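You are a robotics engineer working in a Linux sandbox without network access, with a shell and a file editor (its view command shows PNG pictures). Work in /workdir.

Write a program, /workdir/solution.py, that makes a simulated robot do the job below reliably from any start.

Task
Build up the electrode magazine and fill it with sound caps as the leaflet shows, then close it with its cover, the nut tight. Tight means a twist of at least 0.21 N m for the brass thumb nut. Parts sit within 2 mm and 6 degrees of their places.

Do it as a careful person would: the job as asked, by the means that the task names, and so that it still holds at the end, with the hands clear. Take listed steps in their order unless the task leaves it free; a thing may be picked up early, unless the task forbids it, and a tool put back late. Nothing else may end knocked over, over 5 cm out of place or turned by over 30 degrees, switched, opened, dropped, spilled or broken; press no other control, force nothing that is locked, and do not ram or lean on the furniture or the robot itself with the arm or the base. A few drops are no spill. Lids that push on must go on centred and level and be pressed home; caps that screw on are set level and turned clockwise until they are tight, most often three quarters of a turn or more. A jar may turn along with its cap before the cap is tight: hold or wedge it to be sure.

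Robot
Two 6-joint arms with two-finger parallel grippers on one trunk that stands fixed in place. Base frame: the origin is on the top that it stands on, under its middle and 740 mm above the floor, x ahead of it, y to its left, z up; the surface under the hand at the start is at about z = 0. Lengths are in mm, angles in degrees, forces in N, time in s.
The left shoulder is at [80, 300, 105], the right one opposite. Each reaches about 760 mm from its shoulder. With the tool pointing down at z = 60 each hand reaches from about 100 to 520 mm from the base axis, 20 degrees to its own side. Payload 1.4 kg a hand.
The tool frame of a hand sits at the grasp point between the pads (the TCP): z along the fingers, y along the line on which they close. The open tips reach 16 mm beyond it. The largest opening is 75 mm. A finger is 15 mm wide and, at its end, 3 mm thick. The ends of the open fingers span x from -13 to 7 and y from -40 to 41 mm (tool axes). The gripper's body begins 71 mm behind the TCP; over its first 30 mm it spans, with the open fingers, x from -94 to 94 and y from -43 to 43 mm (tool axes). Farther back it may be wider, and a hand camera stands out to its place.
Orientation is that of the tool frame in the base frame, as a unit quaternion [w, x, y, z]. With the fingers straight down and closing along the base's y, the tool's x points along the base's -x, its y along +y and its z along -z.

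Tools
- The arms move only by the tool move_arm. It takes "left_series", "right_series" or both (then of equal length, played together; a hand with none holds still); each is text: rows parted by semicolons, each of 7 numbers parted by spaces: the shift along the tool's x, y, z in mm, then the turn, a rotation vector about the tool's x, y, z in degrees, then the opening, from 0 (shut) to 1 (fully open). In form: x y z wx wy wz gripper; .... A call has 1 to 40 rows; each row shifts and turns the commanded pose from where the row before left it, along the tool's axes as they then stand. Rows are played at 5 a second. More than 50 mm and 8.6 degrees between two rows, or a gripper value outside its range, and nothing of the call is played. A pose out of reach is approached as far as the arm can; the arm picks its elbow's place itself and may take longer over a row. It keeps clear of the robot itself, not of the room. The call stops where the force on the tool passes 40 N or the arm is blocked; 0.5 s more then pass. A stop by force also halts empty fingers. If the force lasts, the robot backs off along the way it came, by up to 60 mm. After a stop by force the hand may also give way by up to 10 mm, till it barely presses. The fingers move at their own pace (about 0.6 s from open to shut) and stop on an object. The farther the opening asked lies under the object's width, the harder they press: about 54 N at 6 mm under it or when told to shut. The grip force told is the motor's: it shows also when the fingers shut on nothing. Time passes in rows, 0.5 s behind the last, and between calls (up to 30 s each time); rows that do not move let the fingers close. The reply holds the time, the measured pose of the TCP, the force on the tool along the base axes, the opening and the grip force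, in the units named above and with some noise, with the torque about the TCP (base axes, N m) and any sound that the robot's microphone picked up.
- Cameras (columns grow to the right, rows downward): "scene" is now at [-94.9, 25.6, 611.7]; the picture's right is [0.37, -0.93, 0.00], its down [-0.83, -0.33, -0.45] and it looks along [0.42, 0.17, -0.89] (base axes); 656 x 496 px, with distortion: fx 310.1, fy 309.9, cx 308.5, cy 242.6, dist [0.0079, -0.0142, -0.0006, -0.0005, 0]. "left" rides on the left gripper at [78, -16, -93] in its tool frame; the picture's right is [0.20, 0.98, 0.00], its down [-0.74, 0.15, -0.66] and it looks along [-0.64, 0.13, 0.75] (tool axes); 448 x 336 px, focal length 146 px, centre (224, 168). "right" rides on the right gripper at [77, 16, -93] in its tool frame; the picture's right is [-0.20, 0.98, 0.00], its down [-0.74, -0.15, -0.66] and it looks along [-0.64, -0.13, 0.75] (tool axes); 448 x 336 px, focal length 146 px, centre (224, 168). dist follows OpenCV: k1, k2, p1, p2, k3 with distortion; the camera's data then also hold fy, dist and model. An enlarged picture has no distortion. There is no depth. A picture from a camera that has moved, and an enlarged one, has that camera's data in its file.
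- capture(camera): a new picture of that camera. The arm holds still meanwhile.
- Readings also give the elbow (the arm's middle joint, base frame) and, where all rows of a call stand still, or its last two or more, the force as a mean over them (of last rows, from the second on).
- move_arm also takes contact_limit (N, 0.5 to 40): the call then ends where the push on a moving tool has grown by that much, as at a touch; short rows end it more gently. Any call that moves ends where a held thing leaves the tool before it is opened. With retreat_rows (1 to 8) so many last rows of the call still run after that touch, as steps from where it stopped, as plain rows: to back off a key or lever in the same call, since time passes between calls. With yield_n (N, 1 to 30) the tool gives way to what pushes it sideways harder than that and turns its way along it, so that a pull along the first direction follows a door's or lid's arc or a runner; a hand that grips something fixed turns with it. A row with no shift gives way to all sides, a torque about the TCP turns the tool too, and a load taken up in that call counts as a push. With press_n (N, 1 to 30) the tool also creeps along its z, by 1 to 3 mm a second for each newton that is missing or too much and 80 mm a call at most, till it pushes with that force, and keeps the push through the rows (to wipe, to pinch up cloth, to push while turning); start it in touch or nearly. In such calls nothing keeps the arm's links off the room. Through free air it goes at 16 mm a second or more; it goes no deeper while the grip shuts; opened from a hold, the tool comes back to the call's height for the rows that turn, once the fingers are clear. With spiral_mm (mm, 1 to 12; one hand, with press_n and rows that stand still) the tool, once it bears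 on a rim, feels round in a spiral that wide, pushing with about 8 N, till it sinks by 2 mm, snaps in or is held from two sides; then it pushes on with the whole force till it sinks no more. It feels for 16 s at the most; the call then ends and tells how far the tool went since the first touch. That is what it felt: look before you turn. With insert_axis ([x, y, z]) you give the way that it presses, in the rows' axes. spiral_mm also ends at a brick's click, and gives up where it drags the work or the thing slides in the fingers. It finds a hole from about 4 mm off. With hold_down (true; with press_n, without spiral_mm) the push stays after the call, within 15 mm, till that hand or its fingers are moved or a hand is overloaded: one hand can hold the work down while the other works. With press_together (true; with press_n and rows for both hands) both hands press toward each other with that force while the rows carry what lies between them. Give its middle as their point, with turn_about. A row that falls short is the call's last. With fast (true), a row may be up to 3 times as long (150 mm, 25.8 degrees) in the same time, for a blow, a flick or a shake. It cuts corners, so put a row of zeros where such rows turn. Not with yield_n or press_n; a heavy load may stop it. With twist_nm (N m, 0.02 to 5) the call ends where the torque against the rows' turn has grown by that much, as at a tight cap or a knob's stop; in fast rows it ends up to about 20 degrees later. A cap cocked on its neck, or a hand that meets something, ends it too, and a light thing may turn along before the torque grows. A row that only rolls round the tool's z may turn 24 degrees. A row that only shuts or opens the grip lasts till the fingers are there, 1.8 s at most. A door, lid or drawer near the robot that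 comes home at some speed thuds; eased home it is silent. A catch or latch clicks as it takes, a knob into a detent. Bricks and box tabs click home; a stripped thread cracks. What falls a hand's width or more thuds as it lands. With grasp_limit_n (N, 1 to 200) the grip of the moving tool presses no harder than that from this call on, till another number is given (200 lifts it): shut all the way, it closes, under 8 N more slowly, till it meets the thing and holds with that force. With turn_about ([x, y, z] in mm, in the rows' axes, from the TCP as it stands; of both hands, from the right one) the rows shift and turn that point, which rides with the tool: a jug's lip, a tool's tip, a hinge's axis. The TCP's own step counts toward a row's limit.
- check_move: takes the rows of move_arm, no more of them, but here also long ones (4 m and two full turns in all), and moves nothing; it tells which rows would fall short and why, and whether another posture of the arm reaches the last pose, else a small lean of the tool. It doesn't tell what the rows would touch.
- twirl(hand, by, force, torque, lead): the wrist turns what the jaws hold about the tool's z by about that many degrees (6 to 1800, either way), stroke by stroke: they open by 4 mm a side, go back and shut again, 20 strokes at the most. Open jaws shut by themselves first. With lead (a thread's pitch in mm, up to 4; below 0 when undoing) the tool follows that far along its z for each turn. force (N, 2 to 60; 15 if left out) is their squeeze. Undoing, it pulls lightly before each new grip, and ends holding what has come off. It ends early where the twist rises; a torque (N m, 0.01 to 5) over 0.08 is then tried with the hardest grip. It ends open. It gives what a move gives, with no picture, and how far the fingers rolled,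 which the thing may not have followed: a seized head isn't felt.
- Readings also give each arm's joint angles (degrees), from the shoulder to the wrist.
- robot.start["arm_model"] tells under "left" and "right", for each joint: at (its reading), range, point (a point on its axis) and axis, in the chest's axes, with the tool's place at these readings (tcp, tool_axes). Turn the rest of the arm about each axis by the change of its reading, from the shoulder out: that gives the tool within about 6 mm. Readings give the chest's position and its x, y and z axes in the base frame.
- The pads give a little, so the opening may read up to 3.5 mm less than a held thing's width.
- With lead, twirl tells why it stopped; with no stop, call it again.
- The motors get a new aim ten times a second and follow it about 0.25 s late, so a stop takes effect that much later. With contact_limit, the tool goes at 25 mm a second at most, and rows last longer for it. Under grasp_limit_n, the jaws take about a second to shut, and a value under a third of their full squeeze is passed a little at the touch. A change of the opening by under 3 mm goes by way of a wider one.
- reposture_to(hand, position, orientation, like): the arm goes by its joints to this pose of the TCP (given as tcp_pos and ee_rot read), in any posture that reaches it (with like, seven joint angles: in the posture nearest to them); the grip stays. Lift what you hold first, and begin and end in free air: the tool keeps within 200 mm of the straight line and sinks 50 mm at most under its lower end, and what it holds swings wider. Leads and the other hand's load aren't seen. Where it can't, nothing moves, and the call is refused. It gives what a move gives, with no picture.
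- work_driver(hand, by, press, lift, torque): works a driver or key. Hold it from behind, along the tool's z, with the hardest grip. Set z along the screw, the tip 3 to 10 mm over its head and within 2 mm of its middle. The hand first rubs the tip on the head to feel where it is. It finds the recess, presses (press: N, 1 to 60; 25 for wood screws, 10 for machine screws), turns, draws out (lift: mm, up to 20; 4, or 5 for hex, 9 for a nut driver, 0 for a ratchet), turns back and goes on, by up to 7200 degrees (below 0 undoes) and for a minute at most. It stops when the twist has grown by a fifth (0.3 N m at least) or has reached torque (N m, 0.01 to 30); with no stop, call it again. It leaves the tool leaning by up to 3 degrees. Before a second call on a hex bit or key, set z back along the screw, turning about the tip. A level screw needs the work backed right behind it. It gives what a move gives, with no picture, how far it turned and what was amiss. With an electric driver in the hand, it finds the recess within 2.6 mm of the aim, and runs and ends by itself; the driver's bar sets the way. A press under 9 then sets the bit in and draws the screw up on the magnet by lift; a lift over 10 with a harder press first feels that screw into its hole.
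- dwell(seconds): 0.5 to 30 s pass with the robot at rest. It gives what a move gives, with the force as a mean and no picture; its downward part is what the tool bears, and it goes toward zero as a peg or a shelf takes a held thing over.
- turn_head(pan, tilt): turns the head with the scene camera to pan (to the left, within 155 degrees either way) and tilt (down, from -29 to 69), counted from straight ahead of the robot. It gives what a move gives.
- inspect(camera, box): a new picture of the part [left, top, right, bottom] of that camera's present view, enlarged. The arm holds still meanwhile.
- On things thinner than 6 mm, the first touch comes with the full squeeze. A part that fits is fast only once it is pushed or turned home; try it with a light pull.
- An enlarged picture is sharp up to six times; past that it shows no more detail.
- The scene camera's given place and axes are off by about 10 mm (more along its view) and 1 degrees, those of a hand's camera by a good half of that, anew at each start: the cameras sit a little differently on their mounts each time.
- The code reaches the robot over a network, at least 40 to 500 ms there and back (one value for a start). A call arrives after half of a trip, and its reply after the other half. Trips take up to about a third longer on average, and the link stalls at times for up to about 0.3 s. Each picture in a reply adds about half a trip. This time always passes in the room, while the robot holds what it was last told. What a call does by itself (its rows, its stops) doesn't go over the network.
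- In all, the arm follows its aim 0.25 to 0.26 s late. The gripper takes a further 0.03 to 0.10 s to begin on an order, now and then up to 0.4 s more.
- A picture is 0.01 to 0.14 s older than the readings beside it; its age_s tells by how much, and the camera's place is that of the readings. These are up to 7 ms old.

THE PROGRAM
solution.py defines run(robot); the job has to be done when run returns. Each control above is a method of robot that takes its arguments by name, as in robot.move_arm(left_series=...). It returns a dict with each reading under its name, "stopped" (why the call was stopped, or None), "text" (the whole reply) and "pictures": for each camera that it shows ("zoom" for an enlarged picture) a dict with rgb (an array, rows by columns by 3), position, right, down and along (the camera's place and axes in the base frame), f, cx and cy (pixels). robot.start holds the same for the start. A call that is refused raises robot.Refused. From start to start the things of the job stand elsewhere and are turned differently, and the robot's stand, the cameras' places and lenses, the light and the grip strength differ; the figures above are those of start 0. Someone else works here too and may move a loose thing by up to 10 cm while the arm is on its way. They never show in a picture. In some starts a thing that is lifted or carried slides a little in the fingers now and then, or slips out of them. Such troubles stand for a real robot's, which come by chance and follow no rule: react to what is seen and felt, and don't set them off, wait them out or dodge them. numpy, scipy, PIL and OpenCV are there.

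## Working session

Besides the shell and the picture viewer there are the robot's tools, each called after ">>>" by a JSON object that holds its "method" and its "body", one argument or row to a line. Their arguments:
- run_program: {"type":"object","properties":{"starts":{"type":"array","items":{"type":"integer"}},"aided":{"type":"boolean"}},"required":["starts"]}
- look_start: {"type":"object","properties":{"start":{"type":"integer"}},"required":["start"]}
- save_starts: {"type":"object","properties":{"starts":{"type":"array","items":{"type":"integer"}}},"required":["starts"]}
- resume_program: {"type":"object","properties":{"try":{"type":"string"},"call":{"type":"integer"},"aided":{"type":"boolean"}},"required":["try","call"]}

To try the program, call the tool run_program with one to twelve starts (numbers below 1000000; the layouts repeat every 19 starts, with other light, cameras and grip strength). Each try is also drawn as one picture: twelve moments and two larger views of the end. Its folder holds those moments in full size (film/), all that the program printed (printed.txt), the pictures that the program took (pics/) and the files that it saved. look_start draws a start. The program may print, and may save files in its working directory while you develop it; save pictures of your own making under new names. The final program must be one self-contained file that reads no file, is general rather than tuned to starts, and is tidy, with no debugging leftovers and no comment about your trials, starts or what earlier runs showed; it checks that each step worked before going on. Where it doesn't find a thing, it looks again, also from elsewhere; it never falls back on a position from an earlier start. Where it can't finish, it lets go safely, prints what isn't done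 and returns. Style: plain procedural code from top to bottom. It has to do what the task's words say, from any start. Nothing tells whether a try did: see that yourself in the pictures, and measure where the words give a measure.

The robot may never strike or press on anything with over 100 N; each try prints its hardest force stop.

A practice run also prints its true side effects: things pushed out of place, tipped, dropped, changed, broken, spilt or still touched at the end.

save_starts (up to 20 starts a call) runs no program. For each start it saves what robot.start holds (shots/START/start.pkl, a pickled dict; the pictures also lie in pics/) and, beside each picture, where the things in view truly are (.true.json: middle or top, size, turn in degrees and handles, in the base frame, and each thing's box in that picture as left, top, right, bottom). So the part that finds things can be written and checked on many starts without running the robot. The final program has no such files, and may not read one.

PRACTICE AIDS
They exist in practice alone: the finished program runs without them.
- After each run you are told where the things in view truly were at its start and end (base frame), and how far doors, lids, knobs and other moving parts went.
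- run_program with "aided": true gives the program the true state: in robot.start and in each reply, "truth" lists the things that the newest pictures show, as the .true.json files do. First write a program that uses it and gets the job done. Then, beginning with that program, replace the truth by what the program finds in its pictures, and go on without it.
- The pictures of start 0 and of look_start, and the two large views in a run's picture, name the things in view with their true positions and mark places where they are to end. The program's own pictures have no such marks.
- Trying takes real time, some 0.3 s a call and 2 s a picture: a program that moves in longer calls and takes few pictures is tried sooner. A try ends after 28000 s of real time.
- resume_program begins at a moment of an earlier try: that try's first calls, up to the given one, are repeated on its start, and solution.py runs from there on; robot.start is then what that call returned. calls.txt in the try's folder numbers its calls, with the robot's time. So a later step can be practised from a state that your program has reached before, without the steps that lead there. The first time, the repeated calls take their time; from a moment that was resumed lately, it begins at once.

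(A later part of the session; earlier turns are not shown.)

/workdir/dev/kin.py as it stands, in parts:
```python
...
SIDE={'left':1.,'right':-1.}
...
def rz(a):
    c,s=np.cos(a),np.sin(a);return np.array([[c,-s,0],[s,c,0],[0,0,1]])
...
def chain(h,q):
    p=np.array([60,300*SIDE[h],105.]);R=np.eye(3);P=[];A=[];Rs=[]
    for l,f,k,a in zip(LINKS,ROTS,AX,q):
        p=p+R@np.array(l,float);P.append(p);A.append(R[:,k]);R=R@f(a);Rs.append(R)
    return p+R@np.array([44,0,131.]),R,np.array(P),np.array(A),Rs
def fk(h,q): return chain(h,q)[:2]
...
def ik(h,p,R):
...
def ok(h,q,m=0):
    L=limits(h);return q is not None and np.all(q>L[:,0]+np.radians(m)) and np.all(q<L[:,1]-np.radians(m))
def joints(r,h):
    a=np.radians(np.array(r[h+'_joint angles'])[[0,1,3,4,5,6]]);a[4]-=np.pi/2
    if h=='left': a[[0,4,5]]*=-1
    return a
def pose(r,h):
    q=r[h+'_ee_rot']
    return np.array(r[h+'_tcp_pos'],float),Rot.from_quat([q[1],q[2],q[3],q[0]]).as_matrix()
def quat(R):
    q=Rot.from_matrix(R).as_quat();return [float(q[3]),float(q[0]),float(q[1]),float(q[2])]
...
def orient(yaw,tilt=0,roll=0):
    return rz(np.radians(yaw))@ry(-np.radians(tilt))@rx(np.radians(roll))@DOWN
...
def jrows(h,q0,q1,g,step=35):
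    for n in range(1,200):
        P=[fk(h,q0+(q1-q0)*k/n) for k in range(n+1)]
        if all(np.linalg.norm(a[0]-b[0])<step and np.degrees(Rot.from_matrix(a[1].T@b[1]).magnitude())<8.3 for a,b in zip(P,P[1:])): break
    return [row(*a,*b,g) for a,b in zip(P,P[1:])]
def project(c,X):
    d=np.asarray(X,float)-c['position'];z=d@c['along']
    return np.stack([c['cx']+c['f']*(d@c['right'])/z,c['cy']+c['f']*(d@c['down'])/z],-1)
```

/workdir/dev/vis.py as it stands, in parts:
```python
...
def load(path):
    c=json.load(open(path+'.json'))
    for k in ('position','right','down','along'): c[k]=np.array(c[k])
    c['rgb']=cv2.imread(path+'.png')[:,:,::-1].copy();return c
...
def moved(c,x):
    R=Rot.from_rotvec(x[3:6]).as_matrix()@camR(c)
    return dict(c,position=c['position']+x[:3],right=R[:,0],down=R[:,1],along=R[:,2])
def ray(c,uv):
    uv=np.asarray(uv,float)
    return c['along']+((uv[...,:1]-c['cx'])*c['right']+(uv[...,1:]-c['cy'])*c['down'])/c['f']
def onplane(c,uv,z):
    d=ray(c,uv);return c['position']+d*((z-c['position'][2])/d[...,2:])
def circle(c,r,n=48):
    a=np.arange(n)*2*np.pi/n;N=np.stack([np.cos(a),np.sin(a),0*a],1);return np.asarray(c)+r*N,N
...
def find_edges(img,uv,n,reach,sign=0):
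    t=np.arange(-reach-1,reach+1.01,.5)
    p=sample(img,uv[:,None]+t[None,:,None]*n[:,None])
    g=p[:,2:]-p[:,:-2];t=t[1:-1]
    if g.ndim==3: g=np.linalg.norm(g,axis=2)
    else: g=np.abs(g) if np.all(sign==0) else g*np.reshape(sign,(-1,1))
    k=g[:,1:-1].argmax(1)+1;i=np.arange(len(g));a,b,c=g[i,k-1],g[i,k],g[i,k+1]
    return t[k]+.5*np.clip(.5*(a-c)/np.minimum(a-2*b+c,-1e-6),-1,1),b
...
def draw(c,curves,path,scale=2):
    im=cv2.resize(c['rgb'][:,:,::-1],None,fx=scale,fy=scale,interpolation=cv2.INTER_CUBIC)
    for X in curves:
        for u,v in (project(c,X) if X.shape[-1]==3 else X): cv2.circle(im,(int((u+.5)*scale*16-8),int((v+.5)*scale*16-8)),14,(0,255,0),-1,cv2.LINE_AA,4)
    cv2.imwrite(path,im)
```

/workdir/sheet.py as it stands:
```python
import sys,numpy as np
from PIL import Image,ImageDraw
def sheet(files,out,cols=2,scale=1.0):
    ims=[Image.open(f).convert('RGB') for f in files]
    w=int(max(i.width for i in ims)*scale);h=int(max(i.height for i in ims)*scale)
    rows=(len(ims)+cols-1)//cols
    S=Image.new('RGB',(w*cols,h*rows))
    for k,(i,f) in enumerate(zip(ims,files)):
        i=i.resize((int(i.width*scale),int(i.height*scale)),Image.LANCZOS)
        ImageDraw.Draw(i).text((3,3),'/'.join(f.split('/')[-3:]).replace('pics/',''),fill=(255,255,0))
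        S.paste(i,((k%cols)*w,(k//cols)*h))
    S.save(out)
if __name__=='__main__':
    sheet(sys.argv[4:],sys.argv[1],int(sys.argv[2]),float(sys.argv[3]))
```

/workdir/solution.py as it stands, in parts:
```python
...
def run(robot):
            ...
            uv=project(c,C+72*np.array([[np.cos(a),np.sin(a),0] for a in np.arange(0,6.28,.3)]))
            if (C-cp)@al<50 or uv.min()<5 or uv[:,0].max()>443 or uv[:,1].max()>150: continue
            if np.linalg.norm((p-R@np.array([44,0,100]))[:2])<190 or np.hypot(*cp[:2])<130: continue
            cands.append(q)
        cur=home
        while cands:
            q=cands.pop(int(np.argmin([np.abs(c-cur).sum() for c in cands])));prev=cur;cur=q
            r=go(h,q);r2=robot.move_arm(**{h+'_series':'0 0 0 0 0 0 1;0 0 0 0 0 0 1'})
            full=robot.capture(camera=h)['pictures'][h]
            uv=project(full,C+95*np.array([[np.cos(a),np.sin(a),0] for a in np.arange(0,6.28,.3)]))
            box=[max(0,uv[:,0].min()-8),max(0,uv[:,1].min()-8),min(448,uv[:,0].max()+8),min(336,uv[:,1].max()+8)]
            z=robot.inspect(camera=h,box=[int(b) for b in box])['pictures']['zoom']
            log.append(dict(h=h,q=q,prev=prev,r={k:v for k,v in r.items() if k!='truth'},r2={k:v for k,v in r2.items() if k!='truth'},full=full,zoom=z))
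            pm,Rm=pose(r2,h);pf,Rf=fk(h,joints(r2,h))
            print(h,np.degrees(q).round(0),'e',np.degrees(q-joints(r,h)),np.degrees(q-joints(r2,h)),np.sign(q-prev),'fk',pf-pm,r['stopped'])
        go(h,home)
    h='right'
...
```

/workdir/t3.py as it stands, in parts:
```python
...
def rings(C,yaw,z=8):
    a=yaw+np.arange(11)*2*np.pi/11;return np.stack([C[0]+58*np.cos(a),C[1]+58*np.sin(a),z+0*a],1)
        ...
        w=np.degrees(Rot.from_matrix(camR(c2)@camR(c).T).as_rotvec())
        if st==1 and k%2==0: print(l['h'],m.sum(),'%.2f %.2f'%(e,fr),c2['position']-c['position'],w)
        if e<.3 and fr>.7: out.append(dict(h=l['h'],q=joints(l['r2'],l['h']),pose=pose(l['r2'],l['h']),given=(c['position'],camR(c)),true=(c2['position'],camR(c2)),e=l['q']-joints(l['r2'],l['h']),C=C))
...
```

```bash
cd /workdir; cat > t4.py <<'EOF'
exec(open('dev/kin.py').read());exec(open('dev/vis.py').read())
MASS=[(1,(0,0,132),1.47),(2,(-50,0,120),.98),(3,(-20,0,60),.47),(4,(0,0,30),.4),(5,(0,0,50),.7)]
def grav(h,q):
    p,R,P,A,Rs=chain(h,q);t=np.zeros(6)
    for k,c,m in MASS:
        X=P[k]+Rs[k]@np.array(c,float)
        t[:k+1]+=(np.cross(X-P[:k+1],[0,0,-9.81*m])*A[:k+1]).sum(1)/1000
    return t
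if __name__=='__main__':
 for st in (1,3):
  D=pickle.load(open(f'cal{st}.pkl','rb'))
  for d in D:
    d['q']=.5*(d['q']+ik(d['h'],*d['pose']));d['t']=grav(d['h'],d['q'])
  for h in ('right','left'):
    E=[d for d in D if d['h']==h]
    ms=[]
    for d in E:
        p,R=fk(h,d['q']);ms.append((R.T@(d['given'][0]-p),Rot.from_matrix(R.T@d['given'][1])))
    mp=np.mean([m[0] for m in ms],0);mR=Rot.concatenate([m[1] for m in ms]).mean().as_matrix()
    print(st,h,'mount',mp,np.std([m[0] for m in ms],0),np.degrees(Rot.from_matrix(mR).as_rotvec()))
    for opts in ('o','oc','ocb','ocs','oce','ocB','ocbe'):
        def res(x,full=False):
            out=[]
            for d in E:
                q=d['q']+np.radians(x[:6]+('c' in opts)*x[15:21]*d['t']+('b' in opts)*x[21:27]*np.tanh(d['t']/.05)+('s' in opts)*x[21:27]*np.sign(d['e'])+('e' in opts)*x[33:39]*np.degrees(d['e']))
                p,R=fk(h,q);cp=p+R@(mp+x[6:9]);cR=R@Rot.from_rotvec(np.radians(x[9:12])).as_matrix()@mR
                if 'B' in opts:
                    B=Rot.from_rotvec(np.radians(x[30:33])).as_matrix();b=np.array([60,300*SIDE[h],0]);cp=B@(cp-b)+b+x[27:30];cR=B@cR
                C=np.r_[d['C'],8];Z=rz(np.radians(x[14]));tp=Z@(d['true'][0]-C)+C+[x[12],x[13],0];tR=Z@d['true'][1]
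                # error seen at the target, and the turn
                out.append(np.r_[cR@tR.T@(C-tp)+cp-C,3*np.degrees(Rot.from_matrix(cR@tR.T).as_rotvec())])
            out=np.array(out)
            if full: return out
            return np.r_[out.ravel()/.3,x[:6]/3,x[6:9]/4,x[9:12]/.6,x[12:15]/.3,x[15:21]/2,x[21:27]/1,x[27:30]/4,x[30:33],x[33:39]]
        o=least_squares(res,np.zeros(39));r=res(o.x,True);x=o.x
        print(' ',opts,'rms',r.std(0)/[1,1,1,3,3,3],'off',x[:6],'mount',x[6:12],*(['c',x[15:21]] if 'c' in opts else []),*(['b',x[21:27]] if set('bs')&set(opts) else []),*(['B',x[27:33]] if 'B' in opts else []),*(['e',x[33:39]] if 'e' in opts else []))
EOF
python3 t4.py
```

```text
1 right mount [ 77.64  16.64 -93.66] [0.74 0.72 0.33] [-29.52 -36.23  96.76]
  o rms [1.48 1.15 0.7  0.14 0.17 0.2 ] off [-1.71  0.64  0.3   2.89  0.48 -0.9 ] mount [ 2.88  3.14 -5.53 -0.36 -0.21 -0.17]
  oc rms [1.28 1.03 0.73 0.18 0.14 0.19] off [-1.75  0.48  0.83  3.08  0.4  -0.87] mount [ 2.96  3.16 -2.36 -0.3  -0.27 -0.17] c [ 0.    0.   -0.18  0.75  0.89  0.  ]
  ocb rms [1.26 1.04 0.74 0.18 0.14 0.19] off [-1.75  0.43  0.72  2.26  0.4  -0.88] mount [ 2.96  3.16 -2.33 -0.3  -0.27 -0.17] c [ 0.    0.   -0.18  0.75  0.48 -0.  ] b [0.   0.05 0.08 0.83 0.09 0.  ]
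  ocs rms [0.86 0.67 0.55 0.15 0.08 0.1 ] off [-1.7   0.56 -1.21  3.44  0.47 -0.76] mount [ 3.16  3.16 -1.47 -0.28 -0.24 -0.16] c [-0.    0.01  0.11  0.52  0.5   0.  ] b [-0.17 -0.1  -0.03 -0.07 -0.11 -0.1 ]
  oce rms [0.96 0.62 0.57 0.15 0.08 0.08] off [-1.7   0.47 -0.75  3.37  0.48 -0.71] mount [ 3.08  3.07 -1.34 -0.26 -0.25 -0.16] c [ 0.    0.01  0.05  0.61  0.43 -0.  ] e [-0.51 -0.08 -0.03 -0.06 -0.09 -0.12]
  ocB rms [0.86 0.87 0.58 0.17 0.14 0.18] off [-0.22  0.21  1.22  3.81  0.02 -0.8 ] mount [ 2.3   2.79 -5.57 -0.4  -0.29 -0.15] c [-0.    0.04 -0.21  0.55  1.41 -0.  ] B [15.6   1.97 -6.77  0.39 -0.9  -0.02]
  ocbe rms [0.95 0.62 0.57 0.15 0.09 0.08] off [-1.7   0.43 -0.73  2.6   0.49 -0.72] mount [ 3.08  3.07 -1.29 -0.26 -0.25 -0.16] c [0.   0.01 0.05 0.61 0.   0.  ] b [ 0.    0.05 -0.08  0.78  0.09  0.  ] e [-0.51 -0.08 -0.03 -0.06 -0.08 -0.11]
1 left mount [ 77.16 -16.32 -93.61] [0.39 0.23 0.24] [-34.41 -27.94  74.66]
  o rms [1.28 0.97 0.87 0.17 0.23 0.15] off [ 0.45  0.19  0.    1.23 -1.47  0.56] mount [-0.67 -0.03 -0.6  -0.43 -0.4   0.03]
  oc rms [0.88 0.8  0.74 0.16 0.18 0.16] off [ 0.24  0.7  -7.29  1.85 -1.57  0.7 ] mount [ 0.18  0.44  1.96 -0.41 -0.45  0.01] c [-0.   -0.03  1.16  0.06  0.15  0.  ]
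  ocb rms [0.86 0.77 0.73 0.15 0.19 0.16] off [ 0.23  0.61 -6.03  1.62 -1.6   0.68] mount [ 0.15  0.43  1.76 -0.39 -0.45  0.01] c [ 0.   -0.03  1.06 -0.01 -0.05 -0.  ] b [ 0.    0.07 -0.67  0.22  0.04  0.  ]
  ocs rms [0.84 0.68 0.71 0.14 0.17 0.14] off [ 0.19  0.86 -6.1   1.8  -1.56  0.72] mount [ 0.43  0.48  2.   -0.46 -0.46  0.  ] c [ 0.   -0.05  0.92  0.24  0.24  0.  ] b [-0.    0.   -0.02 -0.08  0.04 -0.15]
  oce rms [0.81 0.68 0.73 0.15 0.17 0.12] off [ 0.22  0.99 -5.99  1.78 -1.54  0.82] mount [ 0.46  0.4   1.66 -0.47 -0.53  0.01] c [-0.   -0.06  0.9   0.22  0.26  0.  ] e [-0.26 -0.02 -0.03 -0.06 -0.03 -0.16]
  ocB rms [0.62 0.53 0.29 0.09 0.09 0.15] off [ 0.11 -0.43 -1.5   1.16 -1.05  0.51] mount [ 0.05  1.35 -3.01 -0.21 -0.5  -0.04] c [ 0.    0.05  0.37  0.19 -0.14  0.  ] B [ 6.67 -1.99 -2.05  0.56 -0.75  0.01]
  ocbe rms [0.76 0.65 0.74 0.14 0.18 0.12] off [ 0.21  0.88 -5.17  1.64 -1.56  0.8 ] mount [ 0.44  0.38  1.41 -0.46 -0.53  0.01] c [ 0.   -0.06  0.87  0.17 -0.13  0.  ] b [-0.    0.1  -0.57  0.12  0.11 -0.  ] e [-0.31 -0.02 -0.03 -0.05 -0.02 -0.16]
3 right mount [ 76.91  15.81 -93.5 ] [0.45 1.14 0.28] [-29.5  -36.24  96.86]
  o rms [1.29 1.18 1.37 0.19 0.15 0.25] off [ 0.94  0.67  0.01 -1.08  0.75  0.05] mount [ 3.14  0.41  4.63 -0.12  0.02  0.  ]
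  oc rms [1.19 0.95 1.26 0.23 0.17 0.25] off [ 0.94 -0.97  0.06 -1.28  0.84  0.35] mount [ 2.73  0.49  5.72 -0.08  0.05  0.01] c [0.   0.13 0.11 0.37 0.21 0.  ]
  ocb rms [1.04 0.92 1.25 0.21 0.18 0.25] off [ 0.93 -0.86  0.16 -2.78  0.85  0.33] mount [ 2.73  0.52  5.68 -0.08  0.05  0.01] c [ 0.    0.13  0.09  0.38 -0.88 -0.  ] b [-0.   -0.1   0.02  1.49  0.25  0.  ]
  ocs rms [0.88 0.78 1.18 0.2  0.12 0.18] off [ 1.   -0.79 -0.22 -1.21  0.86  0.28] mount [ 2.86  0.39  5.75 -0.09  0.05  0.01] c [-0.    0.12  0.12  0.33 -0.03 -0.  ] b [-0.13 -0.1  -0.02 -0.04 -0.09 -0.11]
  oce rms [1.02 0.8  1.22 0.2  0.13 0.18] off [ 0.95 -0.7   0.13 -1.24  0.83  0.25] mount [ 2.89  0.43  5.9  -0.08  0.05  0.01] c [-0.    0.11  0.05  0.43 -0.04 -0.  ] e [-0.27 -0.06 -0.04 -0.03 -0.1  -0.11]
  ocB rms [1.07 0.56 0.29 0.15 0.13 0.2 ] off [ 0.45  0.14  0.26 -0.83 -0.16  0.62] mount [ 2.19 -0.18  4.64 -0.13  0.02  0.05] c [ 0.    0.07 -0.01  0.3   0.57  0.  ] B [ 1.83 -1.58 -3.32 -0.16 -1.48  0.05]
  ocbe rms [0.92 0.79 1.2  0.18 0.15 0.19] off [ 0.95 -0.61  0.17 -2.17  0.83  0.22] mount [ 2.89  0.45  5.81 -0.09  0.05  0.01] c [ 0.    0.11  0.04  0.42 -0.8  -0.  ] b [-0.   -0.07  0.02  0.92  0.2  -0.  ] e [-0.26 -0.06 -0.03 -0.03 -0.07 -0.11]
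3 left mount [ 77.7  -15.82 -93.94] [0.35 0.34 0.19] [-34.31 -27.95  74.69]
  o rms [0.88 0.9  0.55 0.14 0.12 0.17] off [ 1.45 -0.15  0.46  2.1   0.26  1.57] mount [-5.29  3.57 -2.81 -0.09  0.01 -0.08]
  oc rms [0.65 0.89 0.47 0.22 0.11 0.16] off [ 1.38  0.21 -2.25  2.42  0.11  1.8 ] mount [-4.99  3.84 -0.92  0.07  0.08 -0.08] c [ 0.   -0.02  0.36  0.09 -0.94  0.  ]
  ocb rms [0.64 0.87 0.48 0.22 0.12 0.16] off [ 1.35  0.25 -1.97  2.15  0.09  1.74] mount [-5.    3.87 -1.09  0.07  0.09 -0.08] c [-0.   -0.03  0.35  0.06 -0.3   0.  ] b [ 0.   -0.   -0.22  0.24 -0.15  0.  ]
  ocs rms [0.63 0.88 0.45 0.2  0.08 0.15] off [ 1.37  0.11 -2.94  2.61  0.12  1.77] mount [-4.71  3.73 -0.25  0.04  0.   -0.08] c [-0.    0.01  0.45  0.1  -0.56 -0.  ] b [-0.08 -0.05  0.03 -0.   -0.06 -0.03]
  oce rms [0.51 0.78 0.47 0.2  0.07 0.13] off [ 1.38  0.17 -3.67  2.69  0.14  1.77] mount [-4.68  3.56  0.06  0.05 -0.02 -0.07] c [ 0.    0.01  0.55  0.08 -0.39 -0.  ] e [-0.28 -0.08  0.05  0.01 -0.11 -0.06]
  ocB rms [0.5  0.59 0.27 0.11 0.12 0.16] off [ 0.91 -0.78  1.06  2.2   0.56  1.66] mount [-5.1   3.48 -4.73 -0.   -0.08 -0.07] c [ 0.    0.06 -0.05  0.41  0.26  0.  ] B [ 8.18 -3.22 -2.33  0.18 -0.44  0.1 ]
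  ocbe rms [0.51 0.74 0.46 0.21 0.07 0.12] off [ 1.34  0.19 -3.29  2.38  0.1   1.7 ] mount [-4.68  3.64 -0.13  0.05 -0.01 -0.08] c [-0.    0.02  0.56  0.05  0.32  0.  ] b [ 0.   -0.05 -0.37  0.27 -0.19 -0.  ] e [-0.26 -0.09  0.04  0.01 -0.13 -0.07]
```

```bash
cd /workdir; cat > t5.py <<'EOF'
exec(open('t3.py').read().split("if __name__")[0]);exec(open('t2.py').read().split("if __name__")[0].split("zt=8")[1].split("img=")[1].split("\n",1)[1])
c0=load('runs/003_start1/pics/006_zoom');c9=load('runs/003_start1/pics/009_zoom');c8=load('runs/003_start1/pics/008_zoom');c7=load('runs/003_start1/pics/007_zoom')
H=rings([241,49],np.radians(93))
px=np.array([[141,297],[173,372],[251,416],[347,411],[428,359],[467,279],[453,201],[395,146],[311,129],[225,154],[161,216]])
def f(x):
    return np.r_[(project(moved(c0,x),H)-px).ravel(),project(moved(c9,x),[394,-143,22])-[99,312],project(moved(c8,x),[317,264,16])-[301,222],project(moved(c7,x),[150,-258,18])-[503,419],x[:3]/10,x[3:]*50]
o=least_squares(f,np.zeros(6));print(o.x[:3],np.degrees(o.x[3:]),np.abs(o.fun).max());x=o.x
c=moved(c7,x);img=cv2.GaussianBlur(c['rgb'].astype(np.float32),(0,0),.8)
for z in (6,8): 
    W=onplane(c,[[91,124],[401,85],[495,339],[148,388]],z);print(z,W,np.linalg.norm(W-np.roll(W,1,0),axis=1),W.mean(0))
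    K=onplane(c,[[58,108],[420,63],[533,365],[123,427]],z);print(np.linalg.norm(K-np.roll(K,1,0),axis=1),K.mean(0))
im=cv2.resize(c['rgb'][:,:,::-1],None,fx=2,fy=2,interpolation=cv2.INTER_CUBIC);cv2.imwrite('pics/a.png',im)
pickle.dump(x,open('scenefix.pkl','wb'))
EOF
python3 t5.py
cat > dev/exp2.py <<'EOF'
def run(robot):
    log=[];state={}
    def go(h,q,g=1):
        rr=jrows(h,state[h],q,g)+['0 0 0 0 0 0 %f'%g]*4
        for k in range(0,len(rr),40): r=robot.move_arm(**{h+'_series':';'.join(rr[k:k+40])})
        state[h]=q
        return r
    def shot(cam,r,X,half,tag):
        full=robot.capture(camera=cam)['pictures'][cam]
        u,v=project(full,X);s=full['f']*half/((np.array(X)-full['position'])@full['along']);W,Hh=full['rgb'].shape[1::-1]
        z=robot.inspect(camera=cam,box=[int(max(0,u-s*4/3)),int(max(0,v-s)),int(min(W,u+s*4/3)),int(min(Hh,v+s))])['pictures']['zoom']
        log.append(dict(tag=tag,cam=cam,r={k:v for k,v in r.items() if k!='truth'},full=full,zoom=z))
    for h in ('right','left'):
        p=np.array([330,330*SIDE[h],140.]);R=orient(0)
        r=robot.reposture_to(hand=h,position=list(p),orientation=quat(R));state[h]=ik(h,p,R)
    # fingers against the bare table at several openings
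    for h in ('left','right'):
        q=ik(h,np.array([230,470. if h=='left' else -20,60]),orient(45 if h=='left' else 60)) if h=='left' else ik(h,np.array([440,-30.,80]),orient(110))
        if h=='left': q=ik(h,np.array([430,120.,90]),orient(-70))
        else: go(h,ik(h,np.array([380,-150.,130]),orient(60)))
        for g in (1,.75,.5,.25,0):
            r=go(h,q,g)
            for box in ([160,115,290,212],[80,110,370,328]):
                log.append(dict(tag='finger',cam=h,r={k:v for k,v in r.items() if k!='truth'},zoom=robot.inspect(camera=h,box=box)['pictures']['zoom']))
        go(h,ik(h,np.array([330,330*SIDE[h],140.]),orient(0)))
    h='right'
    M=np.array([283,-186,20.])
    for p,yaw,tilt in (((283,-186,110),20,0),((330,-186,110),100,0),((250,-190,85),20,35),((260,-260,85),80,35),((330,-200,110),-60,0)):
        r=go(h,ik(h,np.array(p,float),orient(yaw,tilt)),1);shot(h,r,M,120,'housing');shot(h,r,M+[0,0,15],45,'spindle')
    r=go(h,ik(h,np.array([385,-150,110.]),orient(25,30)));r=go(h,ik(h,np.array([385,-150,65.]),orient(25,30)));shot(h,r,[394,-143,11],35,'red');shot(h,r,[425,-208,11],35,'cu')
    r=go(h,ik(h,np.array([330,-330,130.]),orient(0,10)))
    r=go(h,ik(h,np.array([215,-590,130.]),orient(-60,10)));r=go(h,ik(h,np.array([215,-595,55.]),orient(-60,35)));shot(h,r,[207,-603,11],35,'ag')
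    r=go(h,ik(h,np.array([215,-590,130.]),orient(-60,10)))
    r=go(h,ik(h,np.array([175,-270,130.]),orient(0,0)));shot(h,r,[165,-275,9],50,'nut')
    # side views of the finger from the scene camera
    robot.turn_head(pan=0,tilt=50)
    go(h,ik(h,np.array([300,-150,130.]),orient(20,0)))
    for yaw,tilt,roll,g in ((90,0,-30,1),(0,-20,0,1)):
        q=ik(h,np.array([230,-20,90.]),orient(yaw,tilt,roll))
        if ok(h,q):
            r=go(h,q,g);p,R=pose(r,h);shot('scene',r,p+R@np.array([-20,0,-30]),90,'side')
    pickle.dump(log,open('log.pkl','wb'))
EOF
cat dev/kin.py dev/exp2.py > solution.py
```

```text
[-18.06  -5.82   1.71] [-0.5   0.06 -1.37] 1.8056342906448275
6 [[ 341.92 -110.48    6.  ]
 [ 342.1  -271.84    6.  ]
 [ 194.05 -272.37    6.  ]
 [ 194.31 -110.67    6.  ]] [147.61 161.36 148.05 161.7 ] [ 268.09 -191.34    6.  ]
[176.84 190.04 175.79 188.98] [ 266.24 -190.68    6.  ]
8 [[ 340.5  -110.17    8.  ]
 [ 340.67 -271.01    8.  ]
 [ 193.1  -271.54    8.  ]
 [ 193.37 -110.37    8.  ]] [147.13 160.84 147.57 161.17] [ 266.91 -190.77    8.  ]
[176.27 189.42 175.23 188.37] [ 265.06 -190.12    8.  ]
```

>>> {"method": "run_program", "body": {
  "starts": [1]
}}

```text
start 1: the program ran to its end; ended at 117 s after 83 calls; force stops 0; side effects: none; picture: runs/007_start1/film.png
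truly, at the start (base frame, mm): black cap carrier middle [241.0, 49.0, 13.0], turned -177.0 degrees; red end stop middle [394.0, -143.0, 11.0], turned -99.0 degrees; domed copper cap middle [117.0, -147.0, 11.0], turned 77.0 degrees; domed copper cap middle [474.0, -221.0, 11.0], turned -20.0 degrees; pointed silver cap middle [207.0, -603.0, 12.0], turned 123.0 degrees; domed copper cap middle [344.0, -595.0, 11.0], turned -139.0 degrees; pointed silver cap middle [299.0, -588.0, 12.0], turned -36.0 degrees; domed copper cap middle [436.0, -306.0, 11.0], turned -40.0 degrees; domed copper cap middle [425.0, -208.0, 11.0], turned 25.0 degrees; pointed silver cap middle [184.0, -303.0, 8.0], turned -168.0 degrees; domed copper cap middle [413.0, -258.0, 11.0], turned 64.0 degrees; clear magazine cover middle [317.0, 264.0, 8.0], turned 127.0 degrees; brass thumb nut middle [150.0, -258.0, 9.0], turned -6.0 degrees; burnt welding cap middle [299.0, -353.0, 14.0], turned -90.0 degrees; blue cap tray middle [275.0, -425.0, 5.0], turned -90.0 degrees; burnt welding cap middle [251.0, -449.0, 14.0], turned -90.0 degrees
truly, at the end (base frame, mm): black cap carrier middle [241.0, 49.0, 13.0], turned -177.0 degrees; red end stop middle [394.0, -143.0, 11.0], turned -99.0 degrees; domed copper cap middle [117.0, -147.0, 11.0], turned 77.0 degrees; domed copper cap middle [474.0, -221.0, 11.0], turned -20.0 degrees; pointed silver cap middle [207.0, -603.0, 12.0], turned 123.0 degrees; domed copper cap middle [344.0, -595.0, 11.0], turned -139.0 degrees; pointed silver cap middle [196.0, -455.0, 16.0], turned 17.0 degrees; pointed silver cap middle [299.0, -588.0, 12.0], turned -36.0 degrees; domed copper cap middle [425.0, -208.0, 11.0], turned 25.0 degrees; pointed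 silver cap middle [184.0, -303.0, 8.0], turned -168.0 degrees; domed copper cap middle [413.0, -258.0, 11.0], turned 64.0 degrees; clear magazine cover middle [317.0, 264.0, 8.0], turned 127.0 degrees; brass thumb nut middle [150.0, -258.0, 9.0], turned -6.0 degrees; burnt welding cap middle [299.0, -353.0, 14.0], turned -90.0 degrees; blue cap tray middle [275.0, -425.0, 5.0], turned -90.0 degrees; vacuum flask middle [740.0, 310.0, 127.0], turned -90.0 degrees
```

```bash
cd /workdir; d=$(ls -d runs/*start1 | tail -1); echo $d; python3 - <<EOF
import pickle,numpy as np,cv2
L=pickle.load(open('$d/log.pkl','rb'))
print([(i,l['tag']) for i,l in enumerate(L) if l['tag']!='finger'])
ims=[cv2.resize(l['zoom']['rgb'],(448,336)) for l in L if l['tag']!='finger']
while len(ims)%4: ims.append(ims[0]*0)
cv2.imwrite('pics/a.png',np.vstack([np.hstack(ims[k:k+4]) for k in range(0,len(ims),4)])[:,:,::-1])
EOF
```

```text
runs/007_start1
[(20, 'housing'), (21, 'spindle'), (22, 'housing'), (23, 'spindle'), (24, 'housing'), (25, 'spindle'), (26, 'housing'), (27, 'spindle'), (28, 'housing'), (29, 'spindle'), (30, 'red'), (31, 'cu'), (32, 'ag'), (33, 'nut'), (34, 'side'), (35, 'side')]
```

View /workdir/pics/a.png

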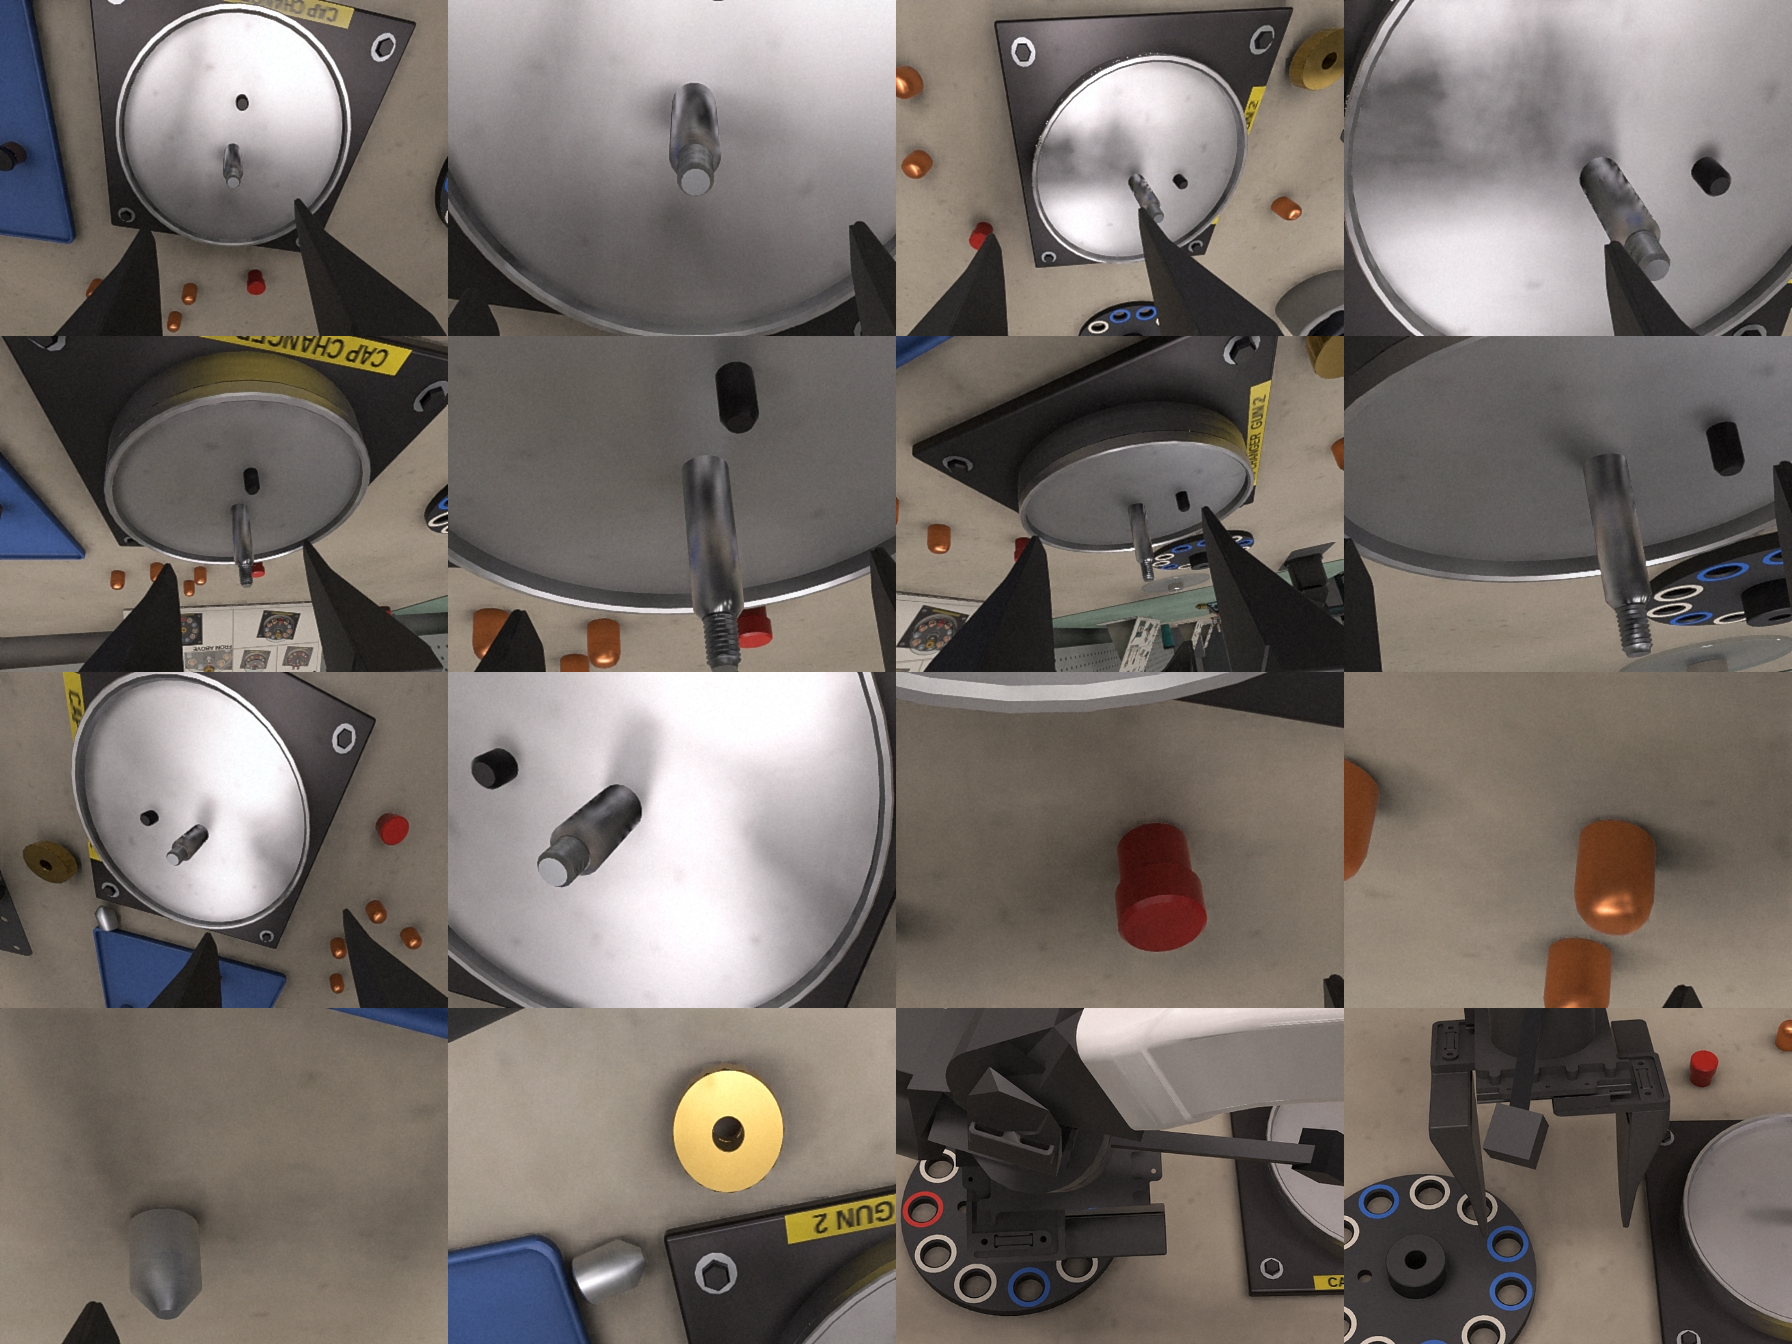

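```bash
cd /workdir; cat > t6.py <<'EOF'
exec(open('dev/kin.py').read());exec(open('dev/vis.py').read());exec(open('t4.py').read().split("if __name__")[0].split("\n",1)[1])
L=pickle.load(open('runs/007_start1/log.pkl','rb'))
off=np.array([-1.71,0.64,0.3,2.89,0.48,-0.9]);mp=np.array([77.64,16.64,-93.66])+[2.88,3.14,-5.53];mR=Rot.from_rotvec(np.radians([-0.36,-0.21,-0.17])).as_matrix()@Rot.from_rotvec(np.radians([-29.52,-36.23,96.76])).as_matrix()
def cal(l):
    p,R=fk('right',joints(l['r'],'right')+np.radians(off));M=R@mR
    return dict(l['zoom'],position=p+R@mp,right=M[:,0],down=M[:,1],along=M[:,2])
V=[cal(L[i]) for i in (20,22,24,26,28,21,23,25,27,29)]
def tri(obs):
    A=np.zeros((3,3));b=np.zeros(3)
    for c,uv in obs:
        d=ray(c,np.array(uv,float));d/=np.linalg.norm(d);M=np.eye(3)-np.outer(d,d);A+=M;b+=M@c['position']
    X=np.linalg.solve(A,b);return X,[np.abs(project(c,X)-uv).max().round(1) for c,uv in obs]
if __name__=='__main__':
  print([v['rgb'].shape for v in V])
  print('top',tri([(V[5],(248,180)),(V[6],(311,270)),(V[9],(104,202)),(V[8],(293,315))]))
  print('pin top',tri([(V[6],(373,183)),(V[7],(291,90)),(V[8],(387,133)),(V[9],(40,97))]))
  print('washer',tri([(V[0],(126,215)),(V[1],(126,52)),(V[3],(62,128))]))
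  print('washer',tri([(V[0],(383,46)),(V[1],(301,245)),(V[2],(430,61)),(V[4],(110,218))]))
EOF
python3 t6.py
```

```text
[(336, 448, 3), (336, 448, 3), (336, 448, 3), (336, 448, 3), (336, 448, 3), (336, 448, 3), (336, 448, 3), (336, 448, 3), (336, 448, 3), (336, 448, 3)]
top (array([ 255.02, -195.6 ,   76.54]), [np.float64(3.7), np.float64(2.5), np.float64(4.3), np.float64(2.3)])
pin top (array([ 223. , -194.8,   35.8]), [np.float64(5.7), np.float64(9.9), np.float64(5.7), np.float64(3.1)])
washer (array([ 326.92, -278.05,    7.65]), [np.float64(1.2), np.float64(0.3), np.float64(2.1)])
washer (array([ 198.79, -174.6 ,   78.12]), [np.float64(80.0), np.float64(44.0), np.float64(140.9), np.float64(116.5)])
```

```bash
cd /workdir; cat > t7.py <<'EOF'
exec(open('t6.py').read().split("if __name__=='__main__':\n  print([v")[0])
c7=moved(load('runs/003_start1/pics/007_zoom'),pickle.load(open('scenefix.pkl','rb')))
V=[c7]+[dict(v,position=v['position']+[13,4,0]) for v in V]
names='x y yaw a0 a1 b zp wu wv wr wz ro zr ri zf zt pinr pinz rt l0 l1 lb'.split()
g0=np.array([268,-191,np.pi,-88,88,95,6,74,81,7.5,7,77,32,73.5,24,76,32,36,3,78,88,60.])
def W(g,P):
    return np.asarray(P,float)@rz(g[2]).T+[g[0],g[1],0]
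def pts(g):
    G=dict(zip(names,g));return dict(A=[-G['wu'],-G['wv'],G['wz']],B=[-G['wu'],G['wv'],G['wz']],C=[G['wu'],G['wv'],G['wz']],D=[G['wu'],-G['wv'],G['wz']],T=[0,0,G['zt']],P=[G['pinr'],0,G['pinz']])
obs=[dict(A=(91,124),B=(401,85),C=(495,339),D=(148,388),T=(303,149),P=(307,255)),
 dict(B=(126,215),D=(383,46),T=(233,182),P=(242,103)),dict(B=(126,52),C=(366,40),D=(301,245),A=(153,258),P=(287,184)),dict(D=(430,61),T=(247,247),P=(253,154)),dict(B=(62,128),C=(345,12),T=(253,242),P=(288,173)),dict(C=(110,218),B=(266,265),A=(344,66),T=(172,187),P=(146,146)),
 dict(T=(248,180)),dict(T=(311,270),P=(373,183)),dict(P=(291,90)),dict(T=(293,315),P=(387,133)),dict(T=(104,202),P=(40,97))]
grp=[0,1,2,3,4,5,1,2,3,4,5]
def cams(x): return [moved(v,x[6*k:6*k+6]*([1,1,1,.01,.01,.01])) for v,k in zip(V,grp)]
n=len(g0)
def prior(x): return np.r_[(x[:n]-g0)/np.r_[5,5,.1,[3]*(n-3)]*.3,x[n:n+6]/.1,x[n+6:]/np.tile([5,5,5,1,1,1],5)]
def f(x):
    P=pts(x[:n]);return np.r_[np.concatenate([project(c,W(x,P[k]))-uv for c,o in zip(cams(x[n:]),obs) for k,uv in o.items()]),prior(x)]
o=least_squares(f,np.r_[g0,np.zeros(36)],loss='soft_l1');x=o.x;print(dict(zip(names,x.round(2).tolist())));print(x[n:].reshape(-1,6))
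def curves(g,c):
    G=dict(zip(names,g));e=(c['position']-[g[0],g[1],0])@rz(g[2]);out=[]
    def circ(C,r,m,sel=None):
        X,N=circle(C,r,m);T=np.cross([0,0,1],N)
        if sel is not None:
            k=sel*(((E-X)*N).sum(1)/np.linalg.norm((E-X)[:,:2],axis=1))>.15;X,T=X[k],T[k]
        out.append((X,T))
    def line(a,b,m):
        a,b=np.array(a,float),np.array(b,float);out.append((a+np.linspace(.06,.94,m)[:,None]*(b-a),np.tile((b-a)/np.linalg.norm(b-a),(m,1))))
    E=c['E']
    for k in 'ABCD': circ(pts(g)[k],G['wr'],16)
    K=[(G['a0'],-G['b']),(G['a1'],-G['b']),(G['a1'],G['b']),(G['a0'],G['b'])];K0=[(-88,-95),(88,-95),(88,95),(-88,95)]
    for i in range(4):
        a,b=K[i],K[(i+1)%4];m=(np.array(K0[i])+K0[(i+1)%4])/2;z=0 if (E[:2]-m)@m>0 else G['zp'];line([*a,z],[*b,z],30)
    line([G['l0'],-G['lb'],G['zp']],[G['l0'],G['lb'],G['zp']],12);line([G['l1'],-G['lb'],G['zp']],[G['l1'],G['lb'],G['zp']],12)
    for s in (-1,1): line([G['l0'],s*G['lb'],G['zp']],[G['l1'],s*G['lb'],G['zp']],4)
    circ([0,0,G['zr']],G['ro'],90);circ([0,0,G['zf']],G['ri'],90,-1);circ([0,0,G['zp']],G['ro'],60,1);circ([0,0,G['zt']],G['rt'],16)
    return W(g,np.vstack([o[0] for o in out])),np.vstack([o[1] for o in out])@rz(g[2]).T
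if __name__=='__main__':
  C=cams(x[n:])
  for c,v in zip(C,V): v['E']=(c['position']-[x[0],x[1],0])@rz(x[2])
  for reach in (5,4,3,2,2):
    C=cams(x[n:]);M=[]
    for c in C:
        X,T=curves(x[:n],c);uv=project(c,X);t=project(c,X+.1*T)-uv;nn=np.stack([t[:,1],-t[:,0]],1);nn/=np.linalg.norm(nn,axis=1)[:,None]
        d,s=find_edges(cv2.GaussianBlur(c['rgb'].astype(np.float32),(0,0),.7),uv,nn,reach)
        m=(s>8)&(uv.min(1)>3)&(uv[:,0]<c['rgb'].shape[1]-4)&(uv[:,1]<c['rgb'].shape[0]-4);M.append((m,uv+d[:,None]*nn,nn))
    def f2(x):
        return np.r_[np.concatenate([((project(c,curves(x[:n],c)[0])-E)*nn).sum(1)[m] for c,(m,E,nn) in zip(cams(x[n:]),M)]),prior(x),f(x)[:-len(x)]*.5]
    o=least_squares(f2,x,loss='cauchy',f_scale=.6,max_nfev=8);x=o.x;print(np.median(np.abs(o.fun)))
  print(dict(zip(names,x.round(2).tolist())));print(x[n:].reshape(-1,6))
  C=cams(x[n:]);pickle.dump((x[:n],C),open('housing.pkl','wb'))
  for k in (0,2,4,9): draw(C[k],[curves(x[:n],C[k])[0]],f'pics/h{k}.png',2 if k else 1.37)
EOF
python3 t7.py; python3 sheet.py pics/a.png 2 1 pics/h0.png pics/h2.png pics/h4.png pics/h9.png
```

```text
{'x': 266.81, 'y': -190.74, 'yaw': 3.14, 'a0': -88.0, 'a1': 88.0, 'b': 95.0, 'zp': 6.0, 'wu': 73.5, 'wv': 80.54, 'wr': 7.5, 'wz': 8.21, 'ro': 77.0, 'zr': 32.0, 'ri': 73.5, 'zf': 24.0, 'zt': 74.98, 'pinr': 31.81, 'pinz': 33.69, 'rt': 3.0, 'l0': 78.0, 'l1': 88.0, 'lb': 60.0}
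[[ 0.   -0.    0.    0.   -0.02 -0.03]
 [-2.45 -2.44 -1.14  1.09 -0.35  1.87]
 [-0.28 -0.33 -1.01  1.25 -0.21  1.37]
 [-4.95 -1.14 -1.06  0.13  0.02 -0.38]
 [-0.01  1.46 -2.   -0.28 -2.48  0.8 ]
 [-1.93  3.02  0.39  0.06 -0.37  2.63]]Traceback (most recent call last):
  File "/workdir/t7.py", line 49, in <module>
    o=least_squares(f2,x,loss='cauchy',f_scale=.6,max_nfev=8);x=o.x;print(np.median(np.abs(o.fun)))
    return func(*args, **kwargs)
    result = trf(vector_fun.fun, vector_fun.jac, x0, f0, J0, lb, ub, ftol, xtol,
                 gtol, max_nfev, x_scale, loss_function, tr_solver,
                 tr_options.copy(), verbose, callback=callback_wrapped)
    return trf_no_bounds(
        fun, jac, x0, f0, J0, ftol, xtol, gtol, max_nfev, x_scale,
        loss_function, tr_solver, tr_options, verbose, callback=callback)
    f_new = fun(x_new)
    self._update_fun()
    ~~~~~~~~~~~~~~~~^^
    self.f = self.fun_wrapped(xp_copy(self.x))
             ~~~~~~~~~~~~~~~~^^^^^^^^^^^^^^^^^
    return np.atleast_1d(self.fun(x))
                         ~~~~~~~~^^^
    return self.f(x, *self.args, **self.kwargs)
           ~~~~~~^^^^^^^^^^^^^^^^^^^^^^^^^^^^^^
  File "/workdir/t7.py", line 48, in f2
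    return np.r_[np.concatenate([((project(c,curves(x[:n],c)[0])-E)*nn).sum(1)[m] for c,(m,E,nn) in zip(cams(x[n:]),M)]),prior(x),f(x)[:-len(x)]*.5]
                                   ~~~~~~~~~~~~~~~~~~~~~~~~~~~~~^~
ValueError: operands could not be broadcast together with shapes (392,2) (391,2) 
Traceback (most recent call last):
  File "/workdir/sheet.py", line 14, in <module>
    sheet(sys.argv[4:],sys.argv[1],int(sys.argv[2]),float(sys.argv[3]))
    ~~~~~^^^^^^^^^^^^^^^^^^^^^^^^^^^^^^^^^^^^^^^^^^^^^^^^^^^^^^^^^^^^^^
  File "/workdir/sheet.py", line 4, in sheet
    ims=[Image.open(f).convert('RGB') for f in files]
         ~~~~~~~~~~^^^
FileNotFoundError: [Errno 2] No such file or directory: 'pics/h0.png'
```

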